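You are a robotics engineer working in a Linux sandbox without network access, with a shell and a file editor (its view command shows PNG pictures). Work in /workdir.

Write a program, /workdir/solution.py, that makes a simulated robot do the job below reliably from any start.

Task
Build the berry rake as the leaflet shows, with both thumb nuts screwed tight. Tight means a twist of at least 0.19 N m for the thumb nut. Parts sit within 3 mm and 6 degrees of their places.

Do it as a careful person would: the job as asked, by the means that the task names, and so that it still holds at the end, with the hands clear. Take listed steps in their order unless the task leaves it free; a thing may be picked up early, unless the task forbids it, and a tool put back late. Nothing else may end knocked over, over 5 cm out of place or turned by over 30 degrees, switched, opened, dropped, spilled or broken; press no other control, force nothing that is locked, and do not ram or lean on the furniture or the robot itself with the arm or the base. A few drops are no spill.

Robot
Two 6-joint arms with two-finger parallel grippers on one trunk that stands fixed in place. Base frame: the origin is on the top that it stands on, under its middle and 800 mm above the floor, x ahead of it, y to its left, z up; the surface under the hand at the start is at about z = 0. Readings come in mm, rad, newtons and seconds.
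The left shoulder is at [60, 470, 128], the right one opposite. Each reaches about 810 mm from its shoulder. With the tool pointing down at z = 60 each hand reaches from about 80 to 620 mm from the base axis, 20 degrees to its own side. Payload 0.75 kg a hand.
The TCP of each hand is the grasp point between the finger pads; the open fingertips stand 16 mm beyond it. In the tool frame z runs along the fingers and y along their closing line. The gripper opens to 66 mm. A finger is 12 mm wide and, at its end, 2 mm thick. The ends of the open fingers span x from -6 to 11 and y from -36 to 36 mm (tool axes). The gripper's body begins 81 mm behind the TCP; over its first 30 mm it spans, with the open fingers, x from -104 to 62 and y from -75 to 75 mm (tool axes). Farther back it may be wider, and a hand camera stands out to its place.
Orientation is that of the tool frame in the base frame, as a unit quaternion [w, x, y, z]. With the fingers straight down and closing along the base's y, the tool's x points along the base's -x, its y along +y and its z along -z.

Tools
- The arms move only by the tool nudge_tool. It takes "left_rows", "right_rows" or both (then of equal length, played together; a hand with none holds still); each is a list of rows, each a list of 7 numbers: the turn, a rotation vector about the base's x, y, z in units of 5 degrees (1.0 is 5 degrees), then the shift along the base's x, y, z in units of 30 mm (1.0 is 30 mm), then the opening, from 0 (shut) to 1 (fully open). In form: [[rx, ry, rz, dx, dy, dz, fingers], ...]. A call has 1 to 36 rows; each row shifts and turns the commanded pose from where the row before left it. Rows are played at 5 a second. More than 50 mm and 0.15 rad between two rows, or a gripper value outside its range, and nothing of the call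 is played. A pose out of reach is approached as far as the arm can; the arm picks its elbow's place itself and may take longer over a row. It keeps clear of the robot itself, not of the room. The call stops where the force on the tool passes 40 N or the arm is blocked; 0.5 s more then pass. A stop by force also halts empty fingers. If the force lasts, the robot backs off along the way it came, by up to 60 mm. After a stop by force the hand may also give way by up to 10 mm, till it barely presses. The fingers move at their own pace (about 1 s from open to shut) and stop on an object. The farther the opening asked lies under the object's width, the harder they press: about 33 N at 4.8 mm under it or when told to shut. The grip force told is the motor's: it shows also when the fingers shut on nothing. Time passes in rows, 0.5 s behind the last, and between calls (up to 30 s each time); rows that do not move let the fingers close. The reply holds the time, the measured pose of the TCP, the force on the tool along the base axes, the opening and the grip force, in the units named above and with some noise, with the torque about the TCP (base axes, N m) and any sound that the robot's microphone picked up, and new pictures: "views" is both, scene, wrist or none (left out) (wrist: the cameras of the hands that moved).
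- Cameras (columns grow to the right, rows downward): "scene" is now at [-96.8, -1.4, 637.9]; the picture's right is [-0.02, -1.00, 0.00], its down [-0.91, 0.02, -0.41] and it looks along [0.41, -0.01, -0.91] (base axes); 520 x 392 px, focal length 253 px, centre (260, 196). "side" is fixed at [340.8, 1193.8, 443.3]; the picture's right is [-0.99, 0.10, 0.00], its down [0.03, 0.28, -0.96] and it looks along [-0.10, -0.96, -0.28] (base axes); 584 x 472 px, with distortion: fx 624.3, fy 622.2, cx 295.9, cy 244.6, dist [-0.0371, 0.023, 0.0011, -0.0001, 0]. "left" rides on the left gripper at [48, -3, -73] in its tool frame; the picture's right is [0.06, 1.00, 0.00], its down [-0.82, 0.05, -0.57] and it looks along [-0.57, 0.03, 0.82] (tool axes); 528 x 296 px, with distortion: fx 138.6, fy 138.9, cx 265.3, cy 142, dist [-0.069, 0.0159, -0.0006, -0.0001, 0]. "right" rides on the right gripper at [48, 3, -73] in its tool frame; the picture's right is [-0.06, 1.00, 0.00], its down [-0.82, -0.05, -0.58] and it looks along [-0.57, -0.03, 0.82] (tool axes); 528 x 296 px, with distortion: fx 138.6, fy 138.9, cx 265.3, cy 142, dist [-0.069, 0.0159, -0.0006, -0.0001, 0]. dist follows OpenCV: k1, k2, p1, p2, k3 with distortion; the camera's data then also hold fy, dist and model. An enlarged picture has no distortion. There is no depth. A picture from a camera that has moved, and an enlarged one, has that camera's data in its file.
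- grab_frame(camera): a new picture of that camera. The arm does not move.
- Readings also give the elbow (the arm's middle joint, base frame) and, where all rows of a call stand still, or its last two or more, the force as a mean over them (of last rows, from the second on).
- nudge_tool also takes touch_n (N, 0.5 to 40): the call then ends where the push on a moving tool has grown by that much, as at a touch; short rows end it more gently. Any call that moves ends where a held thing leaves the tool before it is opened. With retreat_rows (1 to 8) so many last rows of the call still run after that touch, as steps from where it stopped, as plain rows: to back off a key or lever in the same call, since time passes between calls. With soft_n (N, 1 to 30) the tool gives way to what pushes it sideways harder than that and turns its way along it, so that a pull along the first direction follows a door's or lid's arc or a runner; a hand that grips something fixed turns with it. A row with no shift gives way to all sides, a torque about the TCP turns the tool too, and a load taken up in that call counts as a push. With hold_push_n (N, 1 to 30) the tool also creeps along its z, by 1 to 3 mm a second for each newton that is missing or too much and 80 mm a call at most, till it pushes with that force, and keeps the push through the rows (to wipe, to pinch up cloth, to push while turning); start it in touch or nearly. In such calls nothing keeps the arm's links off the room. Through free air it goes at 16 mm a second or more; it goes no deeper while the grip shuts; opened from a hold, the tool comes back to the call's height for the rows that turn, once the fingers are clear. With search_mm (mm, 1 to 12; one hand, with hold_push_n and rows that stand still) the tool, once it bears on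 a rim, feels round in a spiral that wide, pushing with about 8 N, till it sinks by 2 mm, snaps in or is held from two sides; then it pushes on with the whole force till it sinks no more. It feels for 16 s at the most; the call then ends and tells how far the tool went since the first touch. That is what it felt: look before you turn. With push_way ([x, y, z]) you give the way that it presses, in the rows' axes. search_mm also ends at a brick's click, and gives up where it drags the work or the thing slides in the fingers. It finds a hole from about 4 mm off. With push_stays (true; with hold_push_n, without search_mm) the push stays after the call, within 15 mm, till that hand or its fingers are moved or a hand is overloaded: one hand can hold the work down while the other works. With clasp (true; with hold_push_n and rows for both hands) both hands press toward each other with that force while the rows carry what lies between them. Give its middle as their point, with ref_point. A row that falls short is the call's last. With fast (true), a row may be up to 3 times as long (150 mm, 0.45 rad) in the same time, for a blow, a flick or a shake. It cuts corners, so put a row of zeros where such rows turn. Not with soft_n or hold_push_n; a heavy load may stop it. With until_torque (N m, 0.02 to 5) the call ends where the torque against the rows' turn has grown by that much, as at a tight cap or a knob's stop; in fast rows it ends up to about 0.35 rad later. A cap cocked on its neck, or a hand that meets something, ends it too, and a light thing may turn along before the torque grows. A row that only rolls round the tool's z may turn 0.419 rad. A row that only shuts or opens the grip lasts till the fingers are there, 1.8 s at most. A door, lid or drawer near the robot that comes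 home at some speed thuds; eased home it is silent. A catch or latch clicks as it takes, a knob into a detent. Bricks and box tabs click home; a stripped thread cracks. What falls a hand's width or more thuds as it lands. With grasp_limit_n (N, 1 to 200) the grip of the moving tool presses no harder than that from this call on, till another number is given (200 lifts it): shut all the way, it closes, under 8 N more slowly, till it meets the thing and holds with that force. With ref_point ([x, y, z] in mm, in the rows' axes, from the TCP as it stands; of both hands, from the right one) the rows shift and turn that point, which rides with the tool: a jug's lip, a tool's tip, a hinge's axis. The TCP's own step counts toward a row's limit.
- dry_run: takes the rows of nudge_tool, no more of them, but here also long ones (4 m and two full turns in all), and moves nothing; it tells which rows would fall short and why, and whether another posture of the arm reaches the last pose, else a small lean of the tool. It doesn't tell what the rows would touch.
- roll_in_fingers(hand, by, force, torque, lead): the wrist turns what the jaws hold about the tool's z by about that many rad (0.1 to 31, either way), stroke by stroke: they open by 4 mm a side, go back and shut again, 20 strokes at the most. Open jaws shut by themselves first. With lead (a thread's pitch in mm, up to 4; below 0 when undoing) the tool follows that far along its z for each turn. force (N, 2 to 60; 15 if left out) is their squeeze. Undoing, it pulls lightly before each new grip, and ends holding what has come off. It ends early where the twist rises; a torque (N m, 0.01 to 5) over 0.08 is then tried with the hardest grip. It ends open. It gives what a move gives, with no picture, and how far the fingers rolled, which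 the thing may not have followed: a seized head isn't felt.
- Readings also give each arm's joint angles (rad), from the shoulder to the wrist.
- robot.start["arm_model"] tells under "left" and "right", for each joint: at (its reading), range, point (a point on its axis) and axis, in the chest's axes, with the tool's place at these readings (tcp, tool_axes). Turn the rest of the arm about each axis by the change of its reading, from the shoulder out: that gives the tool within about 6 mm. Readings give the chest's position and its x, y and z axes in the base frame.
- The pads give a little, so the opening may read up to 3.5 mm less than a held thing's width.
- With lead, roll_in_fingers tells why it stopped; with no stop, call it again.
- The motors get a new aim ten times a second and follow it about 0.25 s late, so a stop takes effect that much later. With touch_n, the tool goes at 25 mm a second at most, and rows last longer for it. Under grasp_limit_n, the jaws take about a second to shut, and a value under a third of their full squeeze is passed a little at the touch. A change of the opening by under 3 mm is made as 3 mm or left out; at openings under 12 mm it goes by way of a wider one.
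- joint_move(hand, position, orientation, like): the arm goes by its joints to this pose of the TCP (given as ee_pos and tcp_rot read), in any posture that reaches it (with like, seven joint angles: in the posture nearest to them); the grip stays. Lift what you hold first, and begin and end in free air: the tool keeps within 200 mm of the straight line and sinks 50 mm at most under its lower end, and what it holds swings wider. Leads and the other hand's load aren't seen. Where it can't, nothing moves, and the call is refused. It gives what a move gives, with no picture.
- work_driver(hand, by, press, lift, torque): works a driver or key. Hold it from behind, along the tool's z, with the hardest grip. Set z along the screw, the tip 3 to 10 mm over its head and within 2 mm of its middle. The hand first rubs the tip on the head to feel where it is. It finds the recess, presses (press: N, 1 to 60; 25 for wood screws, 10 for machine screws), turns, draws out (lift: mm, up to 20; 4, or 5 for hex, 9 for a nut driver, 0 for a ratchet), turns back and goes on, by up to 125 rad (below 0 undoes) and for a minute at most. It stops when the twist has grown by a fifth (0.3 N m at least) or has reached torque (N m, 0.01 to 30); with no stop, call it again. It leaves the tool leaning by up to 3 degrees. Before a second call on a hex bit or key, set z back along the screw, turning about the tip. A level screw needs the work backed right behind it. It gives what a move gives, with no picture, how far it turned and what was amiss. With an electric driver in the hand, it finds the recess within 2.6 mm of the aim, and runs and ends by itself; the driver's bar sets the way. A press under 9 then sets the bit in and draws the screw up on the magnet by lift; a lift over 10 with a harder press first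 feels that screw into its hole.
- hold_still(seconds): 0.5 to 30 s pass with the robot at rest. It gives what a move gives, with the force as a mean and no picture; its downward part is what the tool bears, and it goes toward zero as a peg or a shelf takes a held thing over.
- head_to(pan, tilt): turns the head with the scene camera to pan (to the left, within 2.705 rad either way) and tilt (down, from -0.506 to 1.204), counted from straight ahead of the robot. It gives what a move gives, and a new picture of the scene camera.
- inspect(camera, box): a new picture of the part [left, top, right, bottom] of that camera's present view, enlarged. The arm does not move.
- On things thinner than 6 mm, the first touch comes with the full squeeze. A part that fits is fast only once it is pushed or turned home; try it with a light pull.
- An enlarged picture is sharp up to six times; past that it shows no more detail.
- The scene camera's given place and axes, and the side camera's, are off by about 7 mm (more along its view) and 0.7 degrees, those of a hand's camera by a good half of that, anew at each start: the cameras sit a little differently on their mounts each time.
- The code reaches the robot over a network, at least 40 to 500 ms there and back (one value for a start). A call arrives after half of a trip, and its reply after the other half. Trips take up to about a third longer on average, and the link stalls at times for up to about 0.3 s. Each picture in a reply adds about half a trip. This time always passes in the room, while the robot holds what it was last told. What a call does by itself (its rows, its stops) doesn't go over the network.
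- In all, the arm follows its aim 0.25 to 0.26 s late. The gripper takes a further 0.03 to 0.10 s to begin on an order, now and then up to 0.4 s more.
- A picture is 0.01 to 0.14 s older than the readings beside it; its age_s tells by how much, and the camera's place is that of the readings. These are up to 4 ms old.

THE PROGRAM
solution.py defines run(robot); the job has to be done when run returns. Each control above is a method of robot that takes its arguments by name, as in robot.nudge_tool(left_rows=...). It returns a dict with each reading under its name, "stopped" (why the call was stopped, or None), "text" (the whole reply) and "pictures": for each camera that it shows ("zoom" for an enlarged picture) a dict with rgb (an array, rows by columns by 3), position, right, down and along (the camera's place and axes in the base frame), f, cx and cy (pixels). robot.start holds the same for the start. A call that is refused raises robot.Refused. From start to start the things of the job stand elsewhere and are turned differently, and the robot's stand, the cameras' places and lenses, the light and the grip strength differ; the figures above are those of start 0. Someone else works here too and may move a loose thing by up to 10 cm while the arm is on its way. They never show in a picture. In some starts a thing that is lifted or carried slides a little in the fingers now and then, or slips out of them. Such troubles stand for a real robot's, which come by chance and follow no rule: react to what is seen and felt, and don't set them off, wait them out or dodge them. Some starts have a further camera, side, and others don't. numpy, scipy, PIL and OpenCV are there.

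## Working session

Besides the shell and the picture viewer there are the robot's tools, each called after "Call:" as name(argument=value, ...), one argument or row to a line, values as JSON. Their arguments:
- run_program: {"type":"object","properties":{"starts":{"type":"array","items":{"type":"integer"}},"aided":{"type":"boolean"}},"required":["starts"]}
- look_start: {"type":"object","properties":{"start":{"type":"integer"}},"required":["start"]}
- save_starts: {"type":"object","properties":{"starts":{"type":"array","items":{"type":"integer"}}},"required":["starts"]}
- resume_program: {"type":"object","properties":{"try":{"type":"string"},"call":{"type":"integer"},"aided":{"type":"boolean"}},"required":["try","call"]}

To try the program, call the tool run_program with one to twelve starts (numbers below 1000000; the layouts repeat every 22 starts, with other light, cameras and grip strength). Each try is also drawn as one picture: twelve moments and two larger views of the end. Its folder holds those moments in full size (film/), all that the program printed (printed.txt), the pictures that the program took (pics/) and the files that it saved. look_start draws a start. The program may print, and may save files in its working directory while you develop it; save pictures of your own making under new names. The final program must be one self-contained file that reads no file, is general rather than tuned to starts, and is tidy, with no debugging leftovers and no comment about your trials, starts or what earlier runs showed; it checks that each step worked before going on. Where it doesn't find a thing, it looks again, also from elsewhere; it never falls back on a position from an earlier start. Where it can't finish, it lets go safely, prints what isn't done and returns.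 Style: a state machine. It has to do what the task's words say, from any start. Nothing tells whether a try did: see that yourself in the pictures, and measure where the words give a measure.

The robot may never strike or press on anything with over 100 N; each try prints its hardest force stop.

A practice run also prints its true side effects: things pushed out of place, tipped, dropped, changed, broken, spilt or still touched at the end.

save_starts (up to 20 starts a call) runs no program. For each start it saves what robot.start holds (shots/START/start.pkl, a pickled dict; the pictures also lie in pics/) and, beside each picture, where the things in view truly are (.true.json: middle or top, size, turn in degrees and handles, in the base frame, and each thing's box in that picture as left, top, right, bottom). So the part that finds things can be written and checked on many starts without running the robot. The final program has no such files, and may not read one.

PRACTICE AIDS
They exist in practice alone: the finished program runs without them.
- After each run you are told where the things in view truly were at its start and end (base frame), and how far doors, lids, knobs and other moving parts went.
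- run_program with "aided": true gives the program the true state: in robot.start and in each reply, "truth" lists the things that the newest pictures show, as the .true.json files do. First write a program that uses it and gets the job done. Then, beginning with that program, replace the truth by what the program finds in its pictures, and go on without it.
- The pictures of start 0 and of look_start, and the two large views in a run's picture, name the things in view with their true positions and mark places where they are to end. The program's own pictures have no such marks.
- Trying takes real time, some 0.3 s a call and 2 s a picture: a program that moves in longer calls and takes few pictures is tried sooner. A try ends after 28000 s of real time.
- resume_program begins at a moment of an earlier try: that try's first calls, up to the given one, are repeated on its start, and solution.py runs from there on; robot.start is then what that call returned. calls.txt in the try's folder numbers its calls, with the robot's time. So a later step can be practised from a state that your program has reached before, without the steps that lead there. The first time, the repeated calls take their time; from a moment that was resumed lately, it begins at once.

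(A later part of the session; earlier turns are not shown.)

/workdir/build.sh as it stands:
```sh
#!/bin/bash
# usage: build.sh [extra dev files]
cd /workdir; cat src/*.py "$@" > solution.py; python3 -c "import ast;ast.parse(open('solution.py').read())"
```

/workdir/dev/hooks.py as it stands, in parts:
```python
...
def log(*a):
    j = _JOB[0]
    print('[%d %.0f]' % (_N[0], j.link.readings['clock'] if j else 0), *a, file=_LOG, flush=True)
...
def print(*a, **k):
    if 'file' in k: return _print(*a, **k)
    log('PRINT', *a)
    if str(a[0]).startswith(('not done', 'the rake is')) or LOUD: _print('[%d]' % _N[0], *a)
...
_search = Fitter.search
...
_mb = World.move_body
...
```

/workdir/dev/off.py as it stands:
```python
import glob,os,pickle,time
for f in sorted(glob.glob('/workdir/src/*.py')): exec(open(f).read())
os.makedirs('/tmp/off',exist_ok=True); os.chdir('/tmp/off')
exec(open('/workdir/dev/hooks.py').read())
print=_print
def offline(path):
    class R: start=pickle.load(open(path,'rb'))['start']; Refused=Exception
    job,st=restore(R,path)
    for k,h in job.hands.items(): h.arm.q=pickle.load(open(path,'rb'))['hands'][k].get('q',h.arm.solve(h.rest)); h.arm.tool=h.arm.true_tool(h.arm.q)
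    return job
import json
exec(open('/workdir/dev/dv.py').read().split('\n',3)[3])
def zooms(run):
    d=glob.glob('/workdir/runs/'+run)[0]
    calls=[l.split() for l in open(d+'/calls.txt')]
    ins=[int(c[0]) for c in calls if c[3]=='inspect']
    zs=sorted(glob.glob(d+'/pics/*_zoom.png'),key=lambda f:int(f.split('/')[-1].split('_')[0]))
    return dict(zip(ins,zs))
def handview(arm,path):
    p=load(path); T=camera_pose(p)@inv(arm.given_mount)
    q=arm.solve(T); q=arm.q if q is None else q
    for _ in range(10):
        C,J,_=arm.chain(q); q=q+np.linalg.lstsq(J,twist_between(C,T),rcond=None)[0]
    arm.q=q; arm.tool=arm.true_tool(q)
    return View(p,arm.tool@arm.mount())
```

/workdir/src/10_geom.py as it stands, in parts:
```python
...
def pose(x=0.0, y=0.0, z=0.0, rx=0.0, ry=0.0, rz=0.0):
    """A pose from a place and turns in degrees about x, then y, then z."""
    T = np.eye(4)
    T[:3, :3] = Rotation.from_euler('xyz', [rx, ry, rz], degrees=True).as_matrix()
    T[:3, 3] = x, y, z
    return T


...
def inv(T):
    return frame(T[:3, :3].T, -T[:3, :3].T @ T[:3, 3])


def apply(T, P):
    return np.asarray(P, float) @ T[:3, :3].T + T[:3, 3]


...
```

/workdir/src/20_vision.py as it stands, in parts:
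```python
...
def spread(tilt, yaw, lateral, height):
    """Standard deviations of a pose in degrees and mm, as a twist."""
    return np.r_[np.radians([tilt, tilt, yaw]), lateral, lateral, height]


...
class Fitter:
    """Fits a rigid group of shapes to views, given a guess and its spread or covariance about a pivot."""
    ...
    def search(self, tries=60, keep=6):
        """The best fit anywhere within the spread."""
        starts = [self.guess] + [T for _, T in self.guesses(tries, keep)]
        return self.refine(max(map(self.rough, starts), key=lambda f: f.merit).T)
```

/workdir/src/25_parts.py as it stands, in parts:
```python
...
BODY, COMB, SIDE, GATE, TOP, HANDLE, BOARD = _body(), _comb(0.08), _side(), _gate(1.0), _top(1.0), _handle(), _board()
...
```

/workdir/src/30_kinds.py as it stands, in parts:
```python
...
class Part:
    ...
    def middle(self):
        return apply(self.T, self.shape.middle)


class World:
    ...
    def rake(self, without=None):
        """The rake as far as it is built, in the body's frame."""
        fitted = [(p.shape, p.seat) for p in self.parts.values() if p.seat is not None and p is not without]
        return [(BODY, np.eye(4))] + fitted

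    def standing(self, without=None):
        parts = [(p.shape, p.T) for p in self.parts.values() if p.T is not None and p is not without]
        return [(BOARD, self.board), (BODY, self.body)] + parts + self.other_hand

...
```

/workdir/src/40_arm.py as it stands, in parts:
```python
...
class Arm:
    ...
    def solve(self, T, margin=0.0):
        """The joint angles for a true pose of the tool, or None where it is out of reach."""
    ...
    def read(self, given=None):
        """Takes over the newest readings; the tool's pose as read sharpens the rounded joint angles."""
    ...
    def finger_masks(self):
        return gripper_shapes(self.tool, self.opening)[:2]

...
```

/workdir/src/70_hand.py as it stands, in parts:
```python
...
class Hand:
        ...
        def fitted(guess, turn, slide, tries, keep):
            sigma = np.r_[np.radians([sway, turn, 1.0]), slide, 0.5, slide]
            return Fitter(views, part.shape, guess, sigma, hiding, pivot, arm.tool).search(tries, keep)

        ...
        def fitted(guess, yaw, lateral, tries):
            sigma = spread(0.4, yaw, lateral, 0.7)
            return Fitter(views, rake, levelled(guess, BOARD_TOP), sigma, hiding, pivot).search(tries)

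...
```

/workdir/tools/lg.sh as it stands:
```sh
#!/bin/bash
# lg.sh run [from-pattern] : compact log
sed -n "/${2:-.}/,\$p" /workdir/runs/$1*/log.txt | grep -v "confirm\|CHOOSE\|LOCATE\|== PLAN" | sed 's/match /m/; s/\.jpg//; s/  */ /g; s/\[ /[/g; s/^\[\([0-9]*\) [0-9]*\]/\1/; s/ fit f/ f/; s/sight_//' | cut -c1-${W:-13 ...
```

Call:
run_program(
  starts=[130,139],
)

```text
start 130: the program ran to its end; ended at 1180 s after 956 calls; force stops 0; side effects: none; picture: runs/045_start130/film.png
truly, at the start (base frame, mm): steel comb middle [263.0, -5.0, 20.0], turned -90.0 degrees; red side middle [383.0, 85.0, 41.0], turned -90.0 degrees; red side middle [328.0, 85.0, 41.0], turned -90.0 degrees; blue gate middle [223.0, -305.0, 30.0], turned -90.0 degrees; top board middle [363.0, -327.0, 28.0], turned -90.0 degrees; rake handle middle [346.0, -455.0, 42.0], turned 0.0 degrees; thumb nut middle [138.0, 60.0, 8.0], turned 107.0 degrees; thumb nut middle [220.0, 127.0, 21.0], turned 93.0 degrees; rake body middle [330.0, -155.0, 62.0], turned -90.0 degrees; rake parts board middle [298.0, -155.0, 15.0], turned -90.0 degrees; pouch top middle [519.0, 243.0, 127.0]; berry rake leaflet middle [525.0, -255.0, 133.0], turned -90.0 degrees; mycorrhizae pouch middle [459.0, 278.0, 54.0], turned -121.0 degrees; worm castings sack middle [643.0, 129.0, 106.0], turned -125.0 degrees; sack top middle [704.0, 105.0, 332.0]; small spray bottle middle [270.0, -585.0, 112.0], turned 110.0 degrees
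truly, at the end (base frame, mm): steel comb middle [244.0, -140.0, 30.0], turned -96.0 degrees; red side middle [296.0, -79.0, 51.0], turned -5.0 degrees; red side middle [283.0, -209.0, 51.0], turned -6.0 degrees; blue gate middle [301.0, -144.0, 60.0], turned -96.0 degrees; top board middle [322.0, -147.0, 84.0], turned -95.0 degrees; rake handle middle [337.0, -149.0, 118.0], turned -95.0 degrees; thumb nut middle [331.0, -199.0, 102.0], turned -149.0 degrees; thumb nut middle [341.0, -99.0, 103.0], turned 43.0 degrees; small spray bottle trigger middle [280.0, -614.0, 180.0], turned to -0.0 degrees (shut 0.0, open 20.0); small spray bottle middle [270.0, -585.0, 112.0], turned 110.0 degrees; ball of twine middle [322.0, 441.0, 35.0], turned -86.0 degrees; potting scoop middle [224.0, 548.0, 21.0], turned -86.0 degrees; plant label middle [328.0, 535.0, 1.0], turned -90.0 degrees; measuring jug middle [475.0, 540.0, 73.0], turned 0.0 degrees; mycorrhizae pouch middle [459.0, 278.0, 54.0], turned -121.0 degrees; pouch top middle [519.0, 243.0, 127.0]
truly, parts that move: small spray bottle trigger turns from 0 (shut) to 20 (open) degrees: -0 at the start, -0 to -0 on the way, -0 at the end
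[956] the rake is built and both nuts are tight

start 139: the program ran to its end; ended at 1190 s after 963 calls; force stops 0; side effects: none; picture: runs/045_start139/film.png
truly, at the start (base frame, mm): steel comb middle [245.0, 39.0, 20.0], turned 10.0 degrees; red side middle [383.0, 85.0, 41.0], turned -90.0 degrees; red side middle [328.0, 85.0, 41.0], turned -90.0 degrees; blue gate middle [223.0, -305.0, 30.0], turned -90.0 degrees; top board middle [363.0, -327.0, 28.0], turned -90.0 degrees; rake handle middle [346.0, -455.0, 42.0], turned 0.0 degrees; thumb nut middle [154.0, 89.0, 8.0], turned 137.0 degrees; thumb nut middle [283.0, 171.0, 21.0], turned -5.0 degrees; rake body middle [330.0, -155.0, 62.0], turned -90.0 degrees; rake parts board middle [298.0, -155.0, 15.0], turned -90.0 degrees; berry rake leaflet middle [525.0, -255.0, 133.0], turned -90.0 degrees; pouch top middle [519.0, 243.0, 127.0]; mycorrhizae pouch middle [459.0, 278.0, 54.0], turned -121.0 degrees; small spray bottle trigger middle [280.0, -614.0, 180.0], turned to -0.0 degrees (shut 0.0, open 20.0); small spray bottle middle [270.0, -585.0, 112.0], turned 110.0 degrees; worm castings sack middle [643.0, 129.0, 106.0], turned -125.0 degrees
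truly, at the end (base frame, mm): steel comb middle [245.0, -152.0, 30.0], turned -92.0 degrees; red side middle [293.0, -87.0, 51.0], turned -1.0 degrees; red side middle [289.0, -218.0, 51.0], turned -2.0 degrees; blue gate middle [302.0, -155.0, 60.0], turned -92.0 degrees; top board middle [323.0, -153.0, 84.0], turned -91.0 degrees; rake handle middle [338.0, -154.0, 118.0], turned -91.0 degrees; thumb nut middle [337.0, -204.0, 102.0], turned -148.0 degrees; thumb nut middle [340.0, -104.0, 103.0], turned 54.0 degrees; small spray bottle trigger middle [280.0, -614.0, 180.0], turned to -0.0 degrees (shut 0.0, open 20.0); small spray bottle middle [270.0, -585.0, 112.0], turned 110.0 degrees; potting scoop middle [229.0, 423.0, 21.0], turned -93.0 degrees; ball of twine middle [331.0, 440.0, 35.0], turned -93.0 degrees; plant label middle [328.0, 535.0, 1.0], turned -90.0 degrees; measuring jug middle [475.0, 540.0, 73.0], turned 0.0 degrees; mycorrhizae pouch middle [459.0, 278.0, 54.0], turned -121.0 degrees; pouch top middle [519.0, 243.0, 127.0]
truly, parts that move: small spray bottle trigger turns from 0 (shut) to 20 (open) degrees: -0 at the start, -0 to -0 on the way, -0 at the end
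[963] the rake is built and both nuts are tight
```

```bash
cd /workdir && sed -n 1,84p src/25_parts.py; for s in 130 139; do W=150 tools/lg.sh 045_start$s | grep "PRINT\|PICK" | grep -v "sits\|is tight\|is built"; done; grep head_to runs/044_start130/calls.txt | awk '{printf "%s(%d) ",$1,$2}'
```

```text
# ---------------------------------------------------------------- the kit (mm)
# Every part has its z up and its x toward the rake's back, as it sits in the finished rake.

TINE_SPACING = 6.96


def _body():
    solids = [box((-57.5, 57.5), (-76, 76), (0, 10)),
              box((49.3, 57.5), (-60.5, 60.5), (10, 65.8)),
              box((30.5, 49.3), (-60.5, 60.5), (58.8, 65.8))]
    for k in (1, -1):
        solids += [box((-57.5, 48), (55.1 * k, 61.05 * k), (10, 20)),
                   box((-57.5, 48), (69.95 * k, 76 * k), (10, 20)),
                   box((-57.5, -43), (61.05 * k, 69.95 * k), (10, 20)),
                   box((38, 48), (61.05 * k, 69.95 * k), (10, 20)),
                   lathe([(3, 10), (3, 97), (2, 98)], pose(14.5, 50 * k)),
                   lathe([(3, 10), (3, 26.5), (1.8, 28)], pose(-43.5, 35 * k))]
    return Shape(solids)


def _comb(tine_weight):
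    bar = box((-10.9, 10.9), (-52.7, 52.7), (0, 14))
    tines = []
    for y in np.arange(-7, 8) * TINE_SPACING:
        tines += [rod((-66.3, y, 4), end, 1.0, 12, tine_weight) for end in ((-10.9, y, 4), (-80.8, y, 10.3))]
    rough = [bar, box((-66, -11), (-50, 50), (3, 5)), slab([(-66, 3), (-66, 5), (-81, 11.3), (-81, 9.3)], (-50, 50))]
    return Shape([bar] + tines, [((0, y, 7 + 7 * k), 3.75, k) for y in (35, -35) for k in (1, -1)], rough)


def _side():
    ys = (-3.95, 3.95)
    return Shape([slab([(-89.9, 10.2), (-89.9, 20), (-10.2, 56), (5.4, 56), (7.6, 53.8), (7.6, 10.2)], ys),
                  box((7.6, 14.4), ys, (10.2, 47)),
                  slab([(14.4, 10.2), (14.4, 53.8), (16.6, 56), (89.9, 56), (89.9, 10.2)], ys),
                  box((-10, 70), ys, (0, 10.2))])


def _gate(flap_weight):
    return Shape([lathe([(2.75, -69.3), (2.75, 69.3)], pose(rx=90)),
                  lathe([(4.25, -52), (4.25, 52)], pose(rx=90), weight=flap_weight),
                  box((-1.25, 1.25), (-52, 52), (-30, -2), flap_weight)])


def _top(rim_weight):
    return Shape([box((-29, 29), (-72, 72), (0, 10), rim_weight)], [((15, y, 10), 3.75, 1) for y in (50, -50)])


def _handle():
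    return Shape([box((-12.9, 12.9), (-62, 62), (0, 6)),
                  lathe([(8, 6), (8, 47)]),
                  lathe([(8, -45), (11, -42), (11, 42), (8, 45)], pose(z=47, ry=90))],
                 [((0, y, 6), 4.0, 1) for y in (50, -50)])


def _board():
    solids = [box((-112.5, 112.5), (-350, 350), (0, 13))]
    for k in (1, -1):
        solids += [box((x + 4.8 * k, x + 11.5 * k), (170.2, 249.8), (13, 29)) for x in (30, 85)]
        solids += [box((-75 + 1.8 * k, -75 + 8.6 * k), (-190, -110), (13, 24)),
                   box((41, 89), (-172 + 33 * k, -172 + 40 * k), (13, 23)),
                   rod((48 + 50 * k, -300, 13), (48 + 50 * k, -300, 22), 2.5, weight=0)]
    return Shape(solids)


BODY, COMB, SIDE, GATE, TOP, HANDLE, BOARD = _body(), _comb(0.08), _side(), _gate(1.0), _top(1.0), _handle(), _board()
NUT = Shape([lathe([(13, 5), (13, 16)], pose(rz=15), 12), lathe([(7, 0), (7, 5)], pose(rz=15), 12)],
            [((0, 0, 16), 3.2, 1), ((0, 0, 0), 3.2, -1)], step=1.0)
HOLDERS = Shape(BOARD.solids[1:])
BOARD_TOP = 13.0

# Half turns that leave a part looking much the same; only the tines, the pins or the holes tell.
Twin = namedtuple('Twin', 'turn telling')
COMB_TWIN = Twin(pose(z=14, rx=180), _comb(1.0))
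GATE_TWIN = Twin(pose(z=-25.75, rx=180), _gate(0))
TOP_TWIN = Twin(pose(rz=180), _top(0))

# Where the board's holders present their parts, in the board's frame.
BODY_HOME = pose(32.5, 0, 13)
SIDE_HOMES = (pose(30, 240, 13, rz=-90), pose(85, 240, 13, rz=-90))
GATE_HOME = pose(-75, -150, 43)
TOP_HOME = pose(65, -172, 23)
HANDLE_HOME = pose(48, -300, 13, rz=90)
63 == PICK comb right cost 2.7 lean 15 yaw 90 ->[288.03 -158.32 23. ] tilt 0
114 == PICK near side right cost 3.5 lean 15 yaw -91 ->[298.59 -223.58 23.3 ] tilt 0
131 PRINT slid near side [0. 2. 0. -1. 0. 3.]
161 == PICK far side left cost 4.9 lean 30 yaw 89 ->[298.2 -92.04 22.85] tilt 0
173 PRINT OOR row 18 (row 18: the arm is stretched; short by 5.0 mm and 0.087 rad)
177 PRINT slid far side [0. -4. -1. -1. -0. 2.]
222 == PICK gate right cost 0.0 lean 0 yaw 89 ->[304.45 -157.1 72.61] tilt 0
257 == PICK top right cost 3.8 lean 0 yaw 89 ->[325.99 -157.26 84.95] tilt 0
300 == PICK handle right cost 0.0 lean 0 yaw 89 ->[340.85 -157.19 88.86] tilt 0
358 == PICK first nut right cost 4.9 lean 0 yaw 119 ->[340.31 -207.22 95. ] tilt 1
639 == PICK second nut left cost 5.0 lean 0 yaw -92 ->[235.12 -37.84 13. ] tilt 0
665 == PICK second nut right cost 4.0 lean 0 yaw 30 ->[343.81 -101.01 94.92] tilt 0
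63 == PICK comb right cost 1.9 lean 0 yaw -170 ->[287.54 -156.79 23. ] tilt 2
125 == PICK near side right cost 3.6 lean 15 yaw -90 ->[300.03 -222.35 22.83] tilt 0
173 == PICK far side left cost 4.9 lean 30 yaw 90 ->[295.89 -91.68 22.85] tilt 0
221 == PICK gate right cost 0.0 lean 0 yaw 90 ->[305.15 -158.76 72.79] tilt 0
257 == PICK top right cost 3.8 lean 0 yaw 90 ->[325.32 -156.81 84.89] tilt 0
305 == PICK handle right cost 0.0 lean 0 yaw 90 ->[339.53 -158.2 88.83] tilt 0
372 == PICK second nut right cost 6.8 lean 0 yaw 120 ->[340.41 -207.83 94.86] tilt 1
656 == PICK first nut left cost 5.3 lean 0 yaw -57 ->[233.35 -36.87 13. ] tilt 1
681 == PICK first nut right cost 3.5 lean 0 yaw 60 ->[343.42 -104.16 94.89] tilt 0
5(9) 
```

```bash
cd /workdir && cat > tools/gate.py <<'EOF'
import numpy as np,sys
# comb, left side, right side, gate, top, handle, left nut, right nut
M=np.array([(-78.5,0),(-32.5,65.5),(-32.5,-65.5),(-21.5,0),(-.5,0),(14.5,0),(14.5,50),(14.5,-50)]);M=M[:,0]+1j*M[:,1]
R=[]
for l in open(sys.argv[1]):
    n,*v=l.split(); P=np.array(v,float).reshape(-1,2);P=P[:,0]+1j*P[:,1];k=[0,1,2,6,7]
    r=np.sum((P[k]-P[k].mean())*np.conj(M[k]-M[k].mean()));r/=abs(r)
    e=(P-P[k].mean())/r+M[k].mean()-M;R.append(e)
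    print(n,'gate %.1f %.1f'%(e[3].real,e[3].imag),'worst other %.1f'%np.abs(np.delete(e,3)).max())
R=np.array(R);print(R.mean(0).round(1),R.imag.std(0).round(2),R.real.std(0).round(2))
EOF
cat > /tmp/g.txt <<'EOF'
114 260 -36 312 26 300 -105 318 -40 338 -42 353 -44 357 6 349 -94
119 243 -186 296 -126 281 -256 300 -190 321 -195 336 -196 341 -147 330 -246
120 256 -243 308 -181 297 -312 314 -248 335 -249 349 -250 353 -201 345 -301
121 262 -231 315 -171 301 -301 319 -237 340 -239 355 -240 360 -191 350 -291
122 257 -239 309 -178 298 -309 314 -244 335 -246 350 -247 354 -198 346 -297
123 257 -195 307 -134 298 -264 314 -199 335 -201 350 -201 353 -152 346 -252
124 246 -43 296 20 288 -110 302 -47 325 -47 339 -48 342 2 336 -98
125 250 -39 301 24 291 -107 307 -42 328 -44 343 -45 346 5 339 -95
126 255 -244 306 -181 298 -311 313 -247 334 -249 349 -248 352 -199 346 -299
127 255 -132 311 -75 290 -203 312 -139 332 -144 347 -146 355 -97 339 -196
128 247 -142 297 -79 289 -210 304 -146 325 -147 340 -147 343 -98 337 -197
136 248 -45 301 16 287 -114 305 -51 326 -53 341 -54 346 -5 335 -104
129 247 -245 301 -185 287 -315 305 -252 326 -253 340 -255 345 -205 335 -305
130 246 -142 297 -80 287 -211 304 -146 324 -147 340 -149 343 -99 335 -199
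131 251 -241 304 -182 289 -312 308 -248 329 -251 343 -252 349 -202 337 -302
133 249 -248 297 -185 294 -315 306 -249 327 -251 342 -251 344 -201 341 -301
134 247 -87 303 -29 283 -159 305 -95 325 -99 339 -101 347 -52 332 -151
135 248 -35 299 27 289 -103 304 -40 325 -41 340 -41 344 8 337 -92
137 249 -133 306 -75 285 -204 306 -142 327 -145 342 -147 349 -98 333 -197
138 248 -37 297 27 291 -104 305 -39 326 -40 341 -40 343 9 339 -91
139 253 -143 304 -80 296 -211 310 -148 332 -147 347 -149 350 -99 343 -199
140 248 -137 302 -79 284 -209 305 -145 325 -148 339 -150 346 -101 333 -200
141 262 -185 311 -121 305 -252 319 -188 340 -188 355 -189 357 -139 352 -239
130b 244 -140 296 -79 283 -209 301 -144 322 -147 337 -149 341 -99 331 -199
139b 245 -152 293 -87 289 -218 302 -155 323 -153 338 -154 340 -104 337 -204
114r 286 -69 348 -20 311 -145 342 -83 361 -91 375 -95 389 -48 361 -144
EOF
python3 tools/gate.py /tmp/g.txt; grep -H "off gate" runs/04[235]_*/log.txt | cut -c6-120; awk '{print $4}' runs/044_start130/calls.txt | sort | uniq -c; ls runs/044_start130/pics | grep -c scene; ls runs/044_start130/pics | head -5
```

```text
114 gate 0.9 0.8 worst other 0.6
119 gate 0.1 2.4 worst other 0.8
120 gate 0.8 -0.2 worst other 1.0
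121 gate -0.0 0.1 worst other 1.0
122 gate -0.2 0.3 worst other 0.6
123 gate 0.4 0.5 worst other 1.2
124 gate -0.9 -1.2 worst other 1.0
125 gate 0.2 0.5 worst other 0.6
126 gate 0.2 -0.1 worst other 1.0
127 gate 0.3 1.9 worst other 0.7
128 gate 0.0 -0.7 worst other 0.5
136 gate 0.3 -0.4 worst other 0.6
129 gate 0.7 -0.8 worst other 0.8
130 gate 1.0 0.4 worst other 1.1
131 gate 0.6 0.0 worst other 1.0
133 gate -0.4 1.0 worst other 0.8
134 gate 1.1 1.0 worst other 0.5
135 gate -0.7 -1.0 worst other 1.1
137 gate 0.3 -0.3 worst other 0.8
138 gate -0.0 0.3 worst other 0.8
139 gate -0.5 -1.5 worst other 1.0
140 gate 0.9 0.5 worst other 0.7
141 gate 0.2 -0.7 worst other 0.4
130b gate 0.5 1.4 worst other 0.8
139b gate -0.1 -2.0 worst other 0.7
114r gate 0.8 3.0 worst other 0.9
[-0.2-0.1j  0.1+0.j   0. +0.2j  0.2+0.2j  0.3+0.2j  0.1+0.4j -0.1-0.j
  0.1-0.1j] [0.37 0.36 0.29 1.13 0.43 0.38 0.22 0.19] [0.33 0.23 0.25 0.53 0.39 0.42 0.24 0.25]
042_start114/log.txt:[441 629]   off gate [-0.35  0.29 -0.11  0.73  0.87 -0.37] []
043_start114/log.txt:[320 414]   off gate [-0.76  0.32 -0.05  0.8   0.59  0.33] []
043_start119/log.txt:[238 308]   off gate [-0.23 -0.22 -0.04 -0.56  1.83 -0.33] []
043_start120/log.txt:[262 335]   off gate [-0.11  0.28 -0.28  0.76  0.41 -0.07] []
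043_start121/log.txt:[280 403]   off gate [ 0.3  -0.13 -0.15 -0.33  0.56 -0.44] []
043_start122/log.txt:[377 526]   off gate [-0.14 -0.35 -0.05 -0.63  0.6  -0.45] []
043_start123/log.txt:[248 299]   off gate [ 0.27 -0.04 -0.29 -0.11  0.17 -0.07] []
043_start124/log.txt:[306 371]   off gate [ 0.23 -0.2  -0.17 -0.53 -0.29 -0.38] []
043_start125/log.txt:[312 419]   off gate [-0.33  0.19  0.14  0.52  0.97  0.08] []
043_start126/log.txt:[244 298]   off gate [-0.29  0.15 -0.21  0.42  0.52 -0.03] []
043_start127/log.txt:[267 367]   off gate [-0.38  0.27 -0.04  0.75  0.88  0.47] []
043_start128/log.txt:[252 356]   off gate [ 0.05 -0.35  0.04 -0.93 -0.4  -0.35] []
043_start136/log.txt:[367 546]   off gate [-0.13 -0.11 -0.44 -0.28 -0.45 -0.24] []
045_start130/log.txt:[255 305]   off gate [ 0.35  0.31 -0.17  0.86  1.04 -0.69] []
045_start139/log.txt:[255 303]   off gate [ 0.1   0.11  0.11  0.3  -1.1  -0.46] []
      1 head_to
    442 inspect
   1101 nudge_tool
4
000_left.json
000_left.png
000_right.json
000_right.png
000_scene.json
```

```bash
cd /workdir && cat > solution.py <<'EOF'
def run(robot):
    r = robot.grab_frame(camera='scene')
    t = r['truth']; t = t if isinstance(t, list) else t['things']
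    r = robot.grab_frame(camera='right')
    u = r['truth']; t = t + (u if isinstance(u, list) else u['things'])
    print({(x['name'], tuple(x['centre']), x.get('yaw')) for x in t if x['name'] in ('blue gate', 'red side', 'rake body', 'steel comb')})
EOF
W=170 tools/lg.sh 043_start119 'PICK gate' | sed -n 1,32p; cat src/20_vision.py | sed -n 60,200p
```

```text
204 == PICK gate right cost 0.0 lean 0 yaw 90 ->[304.11 -204.07 72.57] tilt 0
206 f068_part m0.68 n 106 [0.02 0. 0. 0.08 0.14 -0.44]
208 f069_part m0.71 n 113 [0.09 -0.04 0.05 -0.13 0.04 0.32]
211 grip 0.0 -> 7.0 force 33
213 f070_held m0.71 n 92 [0.16 0.03 0.05 -0.08 -0.35 -0.73]
213 == FIT 
218 f071_held m0.72 n 167 [-0.27 0. 0.11 -0.02 -0.06 0.16]
219 f072_rake m0.59 n 967 [-0.04 0.37 0.19 -0.15 -0.1 0.32]
219 body [325.6 -204.4 12.9] yaw 0.1 tilt 0.2
223 f073_held m0.73 n 168 [0.2 -0.02 0. 0.02 0.04 0.03]
224 f074_rake m0.56 n 894 [-0.06 0.22 -0.03 -0.21 0.58 0.56]
224 body [325.7 -204. 13. ] yaw -0.1 tilt 0.2
228 sink 3.0>0.5 [0.5 0.5] F [-1. -3. -0.]
229 sink 3.0>2.1 [0.6 1.7] F [1. 0. 2.]
230 sink 3.0>3.0 [-0.9 -0.1] F [-0. 2. 3.]
231 sink 3.0>3.7 [0.1 0.6] F [-0. 2. 3.]
232 sink 3.0>2.5 [0. 0.5] F [1. 2. 4.]
233 relax ease push [0. 0. 0.] moved [-0.3 0.2 -0.1] F [2. 3. -0.]
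234 f075_held m0.72 n 90 [0.38 -0.01 0.07 -0.04 0.03 -0.09]
234 heights [-0.1 -1.5]
235 grip 20.0 -> 19.8 force 0
236 == VERIFY 
238 f076_rake m0.61 n 1046 [-0.1 0.31 0.25 -0.3 0.12 0.6 ]
238 body [325.7 -204.1 13.1] yaw 0.1 tilt 0.1
238 f077_part m0.71 n 113 [-0.23 -0.22 -0.04 -0.56 1.83 -0.32]
238 off gate [-0.23 -0.22 -0.04 -0.56 1.83 -0.33] []
238 PRINT the gate sits 1.9 mm and 0.3 degrees off its place
240 == PICK top right cost 3.8 lean 0 yaw 90 ->[325.23 -203.91 85.12] tilt 0
242 f079_part m0.81 n 170 [0.42 -0.04 0.05 0.19 0.35 -0.29]
245 f080_part m0.77 n 150 [-0.04 -0.03 -0.01 -0.11 -0.11 0.02]
248 grip 0.0 -> 57.0 force 33
250 f081_held m0.74 n 149 [-0.12 0.03 0.16 -0. -0.7 -0.37]

    def gradients(self):
        """For each pixel: how clear an edge it lies on, and the direction of that edge's normal."""
        log = np.log(cv2.GaussianBlur(self.rgb, (0, 0), 0.9) + 14)
        gx, gy = (_tinted(cv2.Sobel(log, cv2.CV_32F, a, 1 - a) / 4) for a in (1, 0))
        xx, xy, yy = ((a * b).sum(axis=2) for a, b in ((gx, gx), (gx, gy), (gy, gy)))
        power = np.hypot(xx - yy, 2 * xy)
        return power / (power + 0.10 ** 2), 0.5 * np.arctan2(2 * xy, xx - yy)

    def ribbing(self, spacing):
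        """For each pixel: how much of the fine detail over a patch of the table around it repeats at this spacing."""
        period = spacing * self.scale(self.on_level((self.width / 2, self.height / 2), 0))
        ground = self.on_level(np.stack(np.meshgrid(np.arange(self.width), np.arange(self.height)), axis=-1), 12.0)
        grey = np.log(self.rgb.mean(axis=2) + 14)
        grey -= cv2.GaussianBlur(grey, (0, 0), period / 3)

        def around(layer):
            return cv2.GaussianBlur(np.float32(layer), (0, 0), period)

        phases = (ground @ (np.cos(a), np.sin(a), 0) * 2 * np.pi / spacing for a in np.radians(np.arange(0, 180, 5)))
        power = np.max([sum(around(grey * wave(k * phase)) ** 2 for wave in (np.cos, np.sin) for k in (1, 2))
                        for phase in phases], axis=0)
        patch = cv2.getStructuringElement(cv2.MORPH_ELLIPSE, (int(4.5 * period) | 1,) * 2)
        return cv2.morphologyEx(2 * power / (around(grey ** 2) + 0.012 ** 2), cv2.MORPH_OPEN, patch)

    def likeness(self, material, strictness=1.0):
        """Which pixels look like this material; the steel comb is told by the even spacing of its tines."""
        if material == 'steel':
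            ribbing = self.ribbing(TINE_SPACING)
            return ribbing > 0.45 * strictness * ribbing.max()
        r, g, b = np.moveaxis(np.log(cv2.GaussianBlur(self.rgb, (0, 0), 0.8) + 10), 2, 0)
        yellowish = g - b > 0.24 * strictness
        glare = yellowish & (self.rgb[:, :, 0] > 240)
        return {'red': r - np.maximum(g, b) - np.abs(g - b) > 0.5 * strictness,
                'blue': b - np.maximum(r, g) > 0.23 * strictness,
                'wood': yellowish & (g - b < 0.6 / strictness) & (np.abs(r - g - 0.14) < 0.19 / strictness),
                'brass': (g - b > 0.55 * strictness) & (np.abs(r - g - 0.27) < 0.33 / strictness) | glare}[material]

    def oriented(self):
        """Half-size maps of edge strength, one for each direction of the edge's normal."""
        if self._oriented is None:
            strength, angle = self.gradients()
            maps = []
            for k in range(self.BINS):
                layer = (strength * np.cos(angle - k * np.pi / self.BINS) ** 8).astype(np.float32)
                layer = cv2.GaussianBlur(cv2.dilate(layer, np.ones((3, 3))), (0, 0), 1.2)[::2, ::2]
                maps.append(layer - 0.6 * cv2.blur(layer, (15, 15)))
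            self._oriented = np.array(maps)
        return self._oriented


def camera_pose(picture):
    axes = np.array([picture['right'], picture['down'], picture['along']], float).T
    return frame(Rotation.from_matrix(axes).as_matrix(), picture['position'])


def _tinted(change):
    """A change of colour with the change of hue stressed, as shadows change mostly brightness."""
    grey = change.mean(axis=-1, keepdims=True)
    return 0.577 * grey + 1.3 * (change - grey)


def spread(tilt, yaw, lateral, height):
    """Standard deviations of a pose in degrees and mm, as a twist."""
    return np.r_[np.radians([tilt, tilt, yaw]), lateral, lateral, height]


class Outline:
    """The edge samples of a group of shapes that one view shows."""

    def __init__(self, view, group, T, occluders, limit):
        everything = [(shape, T @ place) for shape, place in group] + list(occluders)
        points, tangents, lengths = [], [], []
        for shape, place in group:
            rows, here = shape.rows, T @ place
            sight = unit(apply(inv(here), view.eye) - rows[:, :3])
            f1, f2 = (sight * rows[:, 6:9]).sum(axis=1), (sight * rows[:, 9:12]).sum(axis=1)
            rows = rows[np.where(rows[:, 13] > 0, f1 * f2 < 0, np.maximum(f1, f2) > 0.03)]
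            P = apply(here, rows[:, :3])
            keep = view.inside(view.project(P)) & ((P - view.eye) @ view.place[:3, 2] > 15)
            points.append(P[keep])
            tangents.append(rows[keep, 3:6] @ here[:3, :3].T)
            lengths.append(rows[keep, 12])
        P, D, length = np.vstack(points), np.vstack(tangents), np.concatenate(lengths)
        pixels = np.linalg.norm(view.project(P + D * 0.1) - view.project(P), axis=1) * 10 * length
        chance = np.minimum(pixels / 4, 1)
        chance *= min(1.0, 1.5 * limit / max(chance.sum(), 1))
        keep = (np.arange(len(P)) * 0.6180339887) % 1 < chance
        P, D = P[keep], D[keep]
        for shape, place in everything:
            back = inv(place)
            keep = ~shape.hides(apply(back, P), apply(back, view.eye))
            P, D = P[keep], D[keep]
        self.view, self.P, self.D = view, apply(inv(T), P), D @ T[:3, :3]

    def at(self, T):
        """The samples' places, pixels and picture normals with the group at T."""
        P = apply(T, self.P)
        uv = self.view.project(P)
        along = unit(self.view.project(P + self.D @ T[:3, :3].T * 0.1) - uv)
        return P, uv, np.c_[-along[:, 1], along[:, 0]]

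    def slopes(self, P, normal, pivot):
        """How far each sample moves along its normal for a twist about pivot."""
        uv = self.view.project(P)
        g = np.stack([((self.view.project(P + 0.05 * e) - uv) * normal).sum(axis=1) / 0.05 for e in np.eye(3)], axis=1)
        return np.c_[np.cross(P - pivot, g), g]

    def edges(self, uv, normal, reach):
        """Offsets and strengths of the picture's edges along each normal."""
        steps = np.arange(-reach - 3, reach + 4)
        along = np.c_[normal[:, 1], -normal[:, 0]]
        grid = (uv[:, None, None] + steps[None, :, None, None] * normal[:, None, None]
                + np.array([-2.0, -1, 0, 1, 2])[None, None, :, None] * along[:, None, None])
        profile = self.view.sample(grid).mean(axis=2)
        change = profile[:, 3:-1] - profile[:, 1:-3]
        level = (profile[:, 4:] + profile[:, :-4]) / 2 + 14
        size = np.linalg.norm(change, axis=2)
        before, here, after = size[:, :-2], size[:, 1:-1], size[:, 2:]
        power = (_tinted(change / level)[:, 1:-1] ** 2).sum(axis=2)
        strength = power / (power + 0.09 ** 2) * (0.6 + 0.4 * power / (power + 0.4 ** 2))
        strength *= (here >= before) & (here > after)
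        offset = np.clip(0.5 * (before - after) / np.minimum(before - 2 * here + after, -1e-6), -0.5, 0.5)
        return steps[3:-3] + offset, strength


class Fit:
    """A fitted pose, the share of its edges that the pictures bear out, and how sure it is."""

    def __init__(self, T, match=0.0, count=0, evidence=None, merit=-np.inf):
        self.T, self.match, self.count, self.evidence, self.merit = T, match, count, evidence, merit

    def good(self, match=0.4, count=40):
        return self.match >= match and self.count >= count


class Fitter:
    """Fits a rigid group of shapes to views, given a guess and its spread or covariance about a pivot."""

    def __init__(self, views, group, guess, sigma, occluders=(), pivot=None, axes=None):
        self.views, self.guess, self.occluders = views, guess, occluders
```

Call:
resume_program(
  try="043_start119",
  call=238,
  aided=true,
)

```text
start 119: the program ran to its end; ended at 310 s after 2 calls; force stops 0; side effects: none; picture: runs/046_start119/film.png
truly, at the start (base frame, mm): steel comb middle [263.0, -55.0, 20.0], turned -90.0 degrees; red side middle [383.0, 35.0, 41.0], turned -90.0 degrees; red side middle [328.0, 35.0, 41.0], turned -90.0 degrees; blue gate middle [223.0, -355.0, 30.0], turned -90.0 degrees; top board middle [363.0, -377.0, 28.0], turned -90.0 degrees; rake handle middle [346.0, -505.0, 42.0], turned 0.0 degrees; thumb nut middle [169.0, 51.0, 13.0], turned -109.0 degrees; thumb nut middle [233.0, 167.0, 8.0], turned -20.0 degrees; rake body middle [330.0, -205.0, 62.0], turned -90.0 degrees; berry rake leaflet middle [525.0, -305.0, 133.0], turned -90.0 degrees; rake parts board middle [298.0, -205.0, 15.0], turned -90.0 degrees; pouch top middle [519.0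, 193.0, 127.0]; mycorrhizae pouch middle [459.0, 228.0, 54.0], turned -121.0 degrees; worm castings sack middle [643.0, 79.0, 106.0], turned -125.0 degrees; small spray bottle middle [270.0, -635.0, 112.0], turned 110.0 degrees; ball of twine middle [322.0, 367.0, 35.0], turned -90.0 degrees
truly, at the end (base frame, mm): steel comb middle [245.0, -202.0, 30.0], turned -90.0 degrees; red side middle [291.0, -137.0, 51.0], turned 0.0 degrees; red side middle [291.0, -268.0, 51.0], turned 0.0 degrees; blue gate middle [302.0, -201.0, 60.0], turned -90.0 degrees; top board middle [363.0, -377.0, 28.0], turned -90.0 degrees; rake handle middle [346.0, -505.0, 42.0], turned 0.0 degrees; thumb nut middle [169.0, 51.0, 13.0], turned -109.0 degrees; thumb nut middle [233.0, 167.0, 8.0], turned -20.0 degrees; rake body middle [324.0, -203.0, 62.0], turned -90.0 degrees; rake parts board middle [298.0, -205.0, 15.0], turned -90.0 degrees; berry rake leaflet middle [525.0, -305.0, 133.0], turned -90.0 degrees; potting scoop middle [213.0, 382.0, 21.0], turned -94.0 degrees; ball of twine middle [322.0, 367.0, 35.0], turned -90.0 degrees; plant label middle [328.0, 485.0, 1.0], turned -90.0 degrees; measuring jug middle [475.0, 490.0, 73.0], turned 0.0 degrees; small spray bottle middle [270.0, -635.0, 112.0], turned 110.0 degrees
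{('red side', (291.0, -137.0, 51.0), 0.0), ('blue gate', (301.0, -201.0, 60.0), -90.0), ('steel comb', (245.0, -202.0, 30.0), -90.0), ('red side', (291.0, -268.0, 51.0), 0.0), ('rake body', (324.0, -203.0, 62.0), -90.0)}
```

```bash
cd /workdir && ./build.sh && sed -n 200,283p src/20_vision.py; cat > dev/gd.py <<'EOF'
exec(open('/workdir/dev/off.py').read())
import re
for run in sys.argv[1:]:
    d='/workdir/runs/'+run; Z=zooms(run); off0=210 if run.startswith('042') else 0
    states=sorted((int(f.split('_')[-1][:-4]),f) for f in glob.glob(d+'/state_*.pkl'))
    job=offline(states[-1][1]); world=job.world; gate=world.parts['gate']; seats={k:p.seat for k,p in world.parts.items()}
    L=open(d+'/log.txt').read().split('\n'); i0=max(i for i,l in enumerate(L) if 'off gate' in l)-3
    out=[];last=-99;fitted={'comb','near side','far side','gate'};hand='right'
    for i in range(i0,len(L)-1):
        l=L[i]
        m=re.search(r'PRINT the (.*) sits',l)
        if m: fitted.add(m[1]); out.append('|'+m[1])
        if 'sight_rake' in l and 'fit ' in l and 'body' in L[i+1]:
            n=int(l.split()[0][1:])
            if n-last<(40 if 'handle' in fitted else 3) or n-off0 not in Z: continue
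            last=n
            v=re.search(r'body \[(.*)\] yaw (\S+)',L[i+1]); B=pose(*map(float,v[1].split()),rz=float(v[2]))
            for k,p in world.parts.items(): p.seat=seats[k] if k in fitted else None; p.T=None
            world.body=B; _mb(world,B)
            best=None
            for h in job.hands.values():
                view=handview(h.arm,Z[n-off0]); masks=h.arm.finger_masks()
                if h.arm.solve(h.arm.tool) is None: continue
                f=_search(Fitter([view],world.rake(gate),B,spread(.4,1,2,.7),masks,apply(B,(0,0,40))),10)
                if best is None or f.match>best[0].match: best=(f,view,masks)
            if best is None: continue
            f,view,masks=best; _mb(world,f.T)
            g=_search(Fitter([view],GATE,gate.T,np.r_[np.radians([.3,3,.4]),.6,4,.4],masks+world.standing(gate),gate.middle(),gate.T),30)
            if g.evidence is None: continue
            C=np.linalg.inv(g.evidence+np.diag(np.r_[np.radians([.3,3,.4]),.6,4,.4]**-2))
            out.append('%d:%.1f±%.1f'%(n,(inv(f.T)@g.T)[1,3],C[4,4]**.5))
    print(run,' '.join(out))
EOF
(python3 dev/gd.py 043_start119 043_start127 043_start124 > /tmp/a.txt 2>&1 & python3 dev/gd.py 042_start114 045_start139 043_start120 > /tmp/b.txt 2>&1; wait); cat /tmp/a.txt /tmp/b.txt
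```

```text
        self.views, self.guess, self.occluders = views, guess, occluders
        self.group = [(group, np.eye(4))] if isinstance(group, Shape) else group
        self.pivot = guess[:3, 3] if pivot is None else np.asarray(pivot, float)
        self.root = np.diag(sigma) if np.ndim(sigma) == 1 else np.linalg.cholesky(sigma)
        if axes is not None:
            self.root = np.kron(np.eye(2), axes[:3, :3]) @ self.root
        self.stiffness = np.linalg.inv(self.root @ self.root.T)

    def outlines(self, T, limit):
        found = [Outline(view, self.group, T, self.occluders, limit) for view in self.views]
        return [o for o in found if len(o.P) > 3]

    def refine(self, T, widths=(1.6, 1.1, 0.8, 0.7), limit=700):
        """Pulls the outline onto the nearest edges, with ever less tolerance."""
        result, outlines = Fit(T), []
        for stage, width in enumerate(widths):
            if stage % 3 == 0:
                outlines = self.outlines(T, limit)
            if not outlines:
                return Fit(T)
            J, offsets, strengths = [], [], []
            for outline in outlines:
                P, uv, normal = outline.at(T)
                offset, strength = outline.edges(uv, normal, int(2.5 * width + 1.5))
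                J.append(outline.slopes(P, normal, self.pivot))
                offsets.append(offset)
                strengths.append(strength * outline.view.inside(uv)[:, None])
            J, offsets, strengths = np.vstack(J), np.vstack(offsets), np.vstack(strengths)
            strayed, step = twist_between(self.guess, T, self.pivot), np.zeros(6)
            for _ in range(5):
                pull = strengths * np.exp(-0.5 * ((offsets - (J @ step)[:, None]) / width) ** 2)
                share = pull / (pull.sum(axis=1, keepdims=True) + 0.25)
                gain = 0.15 / width ** 2
                H = gain * (J.T * share.sum(axis=1)) @ J + self.stiffness
                step = np.linalg.solve(H, gain * J.T @ (share * offsets).sum(axis=1) - self.stiffness @ strayed)
            T = twisted(T, step, self.pivot)
            strayed += step
            match = float(pull.max(axis=1).mean())
            merit = match - 0.004 * strayed @ self.stiffness @ strayed
            result = Fit(T, match, len(J), H - self.stiffness, merit)
        return result

    def guesses(self, tries, keep):
        """The most promising poses with their scores: draws from the spread, each slid over the first view."""
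        outline = Outline(self.views[0], self.group, self.guess, self.occluders, 220)
        if len(outline.P) < 10:
            return []
        view, maps = outline.view, outline.view.oriented()
        P, uv, _ = outline.at(self.guess)
        slopes = [outline.slopes(P, np.tile(e, (len(P), 1)), self.pivot).mean(axis=0) for e in np.eye(2)]
        slide = np.array(slopes) @ self.root
        solve = np.linalg.pinv(slide)
        reach = int(np.clip(1.5 * np.linalg.norm(slide, axis=1).max(), 3, 60))
        padded = np.pad(maps, ((0, 0), (reach, reach), (reach, reach)))
        moves = 2.0 * np.stack(np.meshgrid(*[np.arange(-reach, reach + 1)] * 2), axis=-1)
        cost = 0.004 * ((moves @ solve.T) ** 2).sum(axis=-1)
        draws = np.random.default_rng(0).normal(size=(tries, 6)) * 1.2
        draws[0] = 0
        found = []
        for draw in draws - draws @ (solve @ slide).T:
            T = twisted(self.guess, self.root @ draw, self.pivot)
            _, uv, normal = outline.at(T)
            ok = view.inside(uv, 1)
            bins = np.round(np.arctan2(normal[ok, 1], normal[ok, 0]) * View.BINS / np.pi).astype(int) % View.BINS
            score = np.zeros(cost.shape, np.float32)
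            for k, (u, v) in zip(bins, np.round(uv[ok] / 2).astype(int)):
                score += padded[k, v:v + 2 * reach + 1, u:u + 2 * reach + 1]
            score = score / len(uv) - cost - 0.002 * draw @ draw
            best = np.unravel_index(score.argmax(), score.shape)
            found.append((score[best], T, uv.mean(axis=0) + moves[best]))
        poses = []
        for score, T, aim in sorted(found, key=lambda f: -f[0])[:keep]:
            for _ in range(2):
                T = twisted(T, self.root @ solve @ (aim - outline.at(T)[1].mean(axis=0)), self.pivot)
            poses.append((score, T))
        return poses

    def rough(self, T):
        return self.refine(T, (5.0, 3.5, 2.4, 1.6, 1.1), 300)

    def search(self, tries=60, keep=6):
        """The best fit anywhere within the spread."""
        starts = [self.guess] + [T for _, T in self.guesses(tries, keep)]
        return self.refine(max(map(self.rough, starts), key=lambda f: f.merit).T)
043_start119 238:1.9±0.4 |gate 256:-1.6±0.6 296:-0.0±0.9 |top |handle |first nut |second nut
043_start127 267:1.4±0.3 |gate 288:0.7±0.4 318:-0.9±0.9 |top 336:0.0±4.0 357:0.0±4.0 |handle |first nut |second nut
043_start124 306:-0.4±0.6 |gate 325:0.7±0.8 355:-0.5±1.3 |top 374:-0.0±4.0 |handle |first nut |second nut
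042_start114 441:-0.5±1.2 |gate |top |handle |first nut |second nut
045_start139 255:-1.3±0.4 |gate 274:-0.8±0.7 302:-0.2±0.9 |top 321:0.0±4.0 |handle |second nut |first nut
043_start120 262:0.0±0.3 |gate 281:-0.7±0.6 306:0.1±0.8 |top 324:0.0±4.0 |handle |first nut |second nut
```

```bash
cd /workdir && grep -n "^class Head" src/50_head.py && sed -n '/^class Head/,$p' src/50_head.py; W=170 tools/lg.sh 042_start114 'PICK gate' | sed -n 6,28p; W=170 tools/lg.sh 043_start127 'PICK gate' | sed -n 12,28p
```

```text
125:class Head:
class Head:
    """The scene camera; once the board is found, its place is corrected against the board."""
    GAZES = ((0.0, 1.0), (-0.4, 1.0), (0.4, 1.0), (0.0, 0.75))

    def __init__(self, link, world):
        self.link, self.world = link, world
        self.correction, self.whole = np.eye(4), None

    def turn(self, pan, tilt):
        picture = self.link.call('head_to', pan=pan, tilt=tilt)['pictures']['scene']
        self.whole = View(picture, camera_pose(picture) @ self.correction)

    def view(self, points):
        picture = self.link.enlarge('scene', self.whole, points)
        return View(picture, camera_pose(picture) @ self.correction)

    def board_views(self, board):
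        """Two enlarged pictures that cover the board and the table in front of it."""
        return [self.view(apply(board, [(x, y, z) for x in (-230, 125) for y in ys for z in (0, 50)]))
                for ys in ((-20, 480), (-390, 100))]

    def guess_board(self):
        """Slides the colours of the parts in their holders over the picture."""
        along = np.linspace(-1, 1, 9)[:, None]
        spots = [('red', apply(home, along * (45, 0, 0) + (35, 0, 40))) for home in SIDE_HOMES]
        spots += [('red', apply(HANDLE_HOME, along * (40, 0, 0) + (0, 0, 50))),
                  ('blue', apply(HANDLE_HOME, along * (0, 55, 0))),
                  ('blue', apply(GATE_HOME, along * (0, 45, 0))),
                  ('wood', apply(TOP_HOME, along * (0, 60, 0) + (0, 0, 10))),
                  ('wood', apply(BODY_HOME, along * (0, 45, 0) + (0, 0, 10)))]
        maps = {m: cv2.GaussianBlur(np.float32(self.whole.likeness(m)), (0, 0), 2.0) for m in ('red', 'blue', 'wood')}
        places = np.array([(x, y, 0.0) for y in range(-450, 450, 6) for x in range(150, 480, 6)])
        best = (-1, None)
        for yaw in range(-30, 31, 5):
            score = 0
            for material, points in spots:
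                uv = self.whole.project(places[:, None] + apply(pose(rz=yaw), points))
                score = score + np.sqrt(cv2.remap(maps[material], np.float32(uv), None, cv2.INTER_LINEAR).mean(axis=1))
            best = max(best, (score.max(), pose(*places[score.argmax()], rz=yaw)), key=lambda b: b[0])
        return best[1]

    def find_board(self):
        for gaze in self.GAZES:
            self.turn(*gaze)
            guess = self.guess_board()
            self.world.lay_out(guess)
            group = [(shape, inv(guess) @ T) for shape, T in self.world.standing()]
            views = self.board_views(guess)
            fit = Fitter([self.whole], group, guess, spread(1, 3, 10, 8)).search(100)
            fit = Fitter(views, group, fit.T, spread(1, 1, 4, 10)).search(100)
            if fit.good(0.42, 300):
                upright = twisted(fit.T, np.r_[np.cross(fit.T[:3, 2], (0, 0, 1)), 0, 0, 0], self.whole.eye)
                along = self.whole.place[:3, 2]
                board = levelled(shifted(upright, *(-along * upright[2, 3] / along[2])), 0)
                self.correction = inv(self.whole.place) @ board @ inv(fit.T) @ self.whole.place
                self.whole.place = self.whole.place @ self.correction
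                self.world.lay_out(board)
                return
        raise Setback('the parts board is not to be seen')

    def find_rake(self):
        """Looks for the rake where it stood, and then all around."""
        world = self.world
        guess, loose = levelled(world.body, BOARD_TOP), [(p.shape, p.T) for p in world.parts.values() if p.loose()]

        def near(T):
            view = self.view(apply(T, [(x, y, z) for x in (-135, 70) for y in (-90, 90) for z in (0, 100)]))
            return Fitter([view], world.rake(), T, spread(0.3, 3, 6, 0.7), loose).search()

        fit = near(guess)
        if not fit.good(0.48, 100):
            view = self.view(apply(guess, [(x, y, 0) for x in (-230, 160) for y in (-190, 190)]))
            wide = Fitter([view], world.rake(), guess, spread(0.3, 15, 50, 0.5), loose).search(300, 12)
            fit = max(fit, near(wide.T), key=lambda f: f.match)
        if not fit.good(0.35, 100):
            raise Setback('the rake is not to be seen')
        world.move_body(levelled(fit.T, BOARD_TOP))

    def confirm(self, part, T, sigma):
        """The part's pose, if it shows about at T."""
        view = self.view(apply(T, part.shape.middle + 1.3 * (part.shape.corners - part.shape.middle)))
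        others = self.world.standing(part)
        fit = Fitter([view], part.shape, T, sigma, others, apply(T, part.shape.middle)).search(30, 3)
        return fit.T if borne_out(view, part, fit) else None

    def search(self, part):
        """The part's pose wherever it lies on or by the board, or None."""
        return search(self.world, part, self.board_views(self.world.board), self.view)
413 == FIT 
418 f047_held m0.72 n 155 [-0.31 0.08 -0.03 -0.03 0.02 0.26]
419 f048_rake m0.53 n 881 [0.12 0.3 -0.08 0.39 0.2 0.52]
419 body [372.5 -104.7 12.9] yaw -8.7 tilt 0.1
423 f049_held m0.71 n 156 [-0.01 0.04 -0.06 -0. 0.07 0.2 ]
424 f050_rake m0.52 n 857 [0.04 0.4 -0.23 -0.36 0.36 0.35]
424 body [372.2 -104.6 13. ] yaw -8.7 tilt 0.2
428 sink 3.0>1.8 [0.7 0.8] F [2. 1. 2.]
429 sink 3.0>2.0 [-0.3 0.4] F [0. 2. 3.]
430 sink 3.0>2.2 [0.4 -0.4] F [1. 2. 3.]
431 sink 3.0>2.9 [-0. -0.] F [1. 2. 3.]
432 sink 3.0>2.3 [-1. 1.2] F [3. 5. 9.]
433 sink 1.4>0.0 [-0.7 1. ] F [3. 4. 10.]
434 sink 1.3>0.3 [-0.6 1.1] F [3. 4. 10.]
435 sink 1.0>0.2 [-0.6 0.8] F [-3. -1. 7.]
436 relax ease push [2.1 -2.6 -3.9] moved [-0.3 -0.3 -0. ] F [1. 1. 0.]
437 f051_held m0.70 n 88 [-0.39 0.07 -0.05 -0.01 0.05 0.52]
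437 heights [-0.2 0.1]
438 grip 20.0 -> 20.2 force 0
439 == VERIFY 
441 f052_rake m0.54 n 1025 [0.01 0.42 -0.14 0.24 0.31 -0.08]
441 body [372.1 -104.4 13.1] yaw -8.5 tilt 0.1
441 f053_part m0.68 n 109 [-0.3 0.34 -0.11 0.85 0.75 -0.37]
247 body [326.5 -157.4 12.9] yaw -0.7 tilt 0.2
252 settle True 5 [[0.4, 0.9, 0.3], [0.9, 0.9, -0.4]]
253 sink 3.0>1.4 [0.5 0.5] F [0. 1. 2.]
254 sink 3.0>2.1 [0.2 -0.1] F [1. 1. 2.]
255 sink 3.0>3.4 [-0.8 -0.2] F [-1. 0. 2.]
256 sink 3.0>2.5 [0.1 0.8] F [0. 1. 4.]
257 sink 2.4>0.8 [-0.1 1. ] F [0. 2. 7.]
258 sink 1.6>-0.0 [-0.2 0.8] F [2. 3. 9.]
259 sink 1.6>-0.0 [-0.1 0.2] F [-4. -3. 6.]
260 sink 1.7>0.2 [0. 0.3] F [-4. -3. 8.]
261 sink 1.5>0.5 [-0. 0.4] F [-1. 2. 13.]
262 relax ease push [-0.5 -2.1 -7.6] moved [0.2 0.1 0.1] F [3. 5. 3.]
263 f074_held m0.72 n 85 [-0.37 -0.05 -0.06 0.02 0.04 0.25]
263 heights [-0.3 -0.5]
264 grip 20.0 -> 20.2 force 0
265 == VERIFY 
267 f075_rake m0.58 n 1074 [0.01 0.26 0.07 0.29 0.02 -0.22]
```

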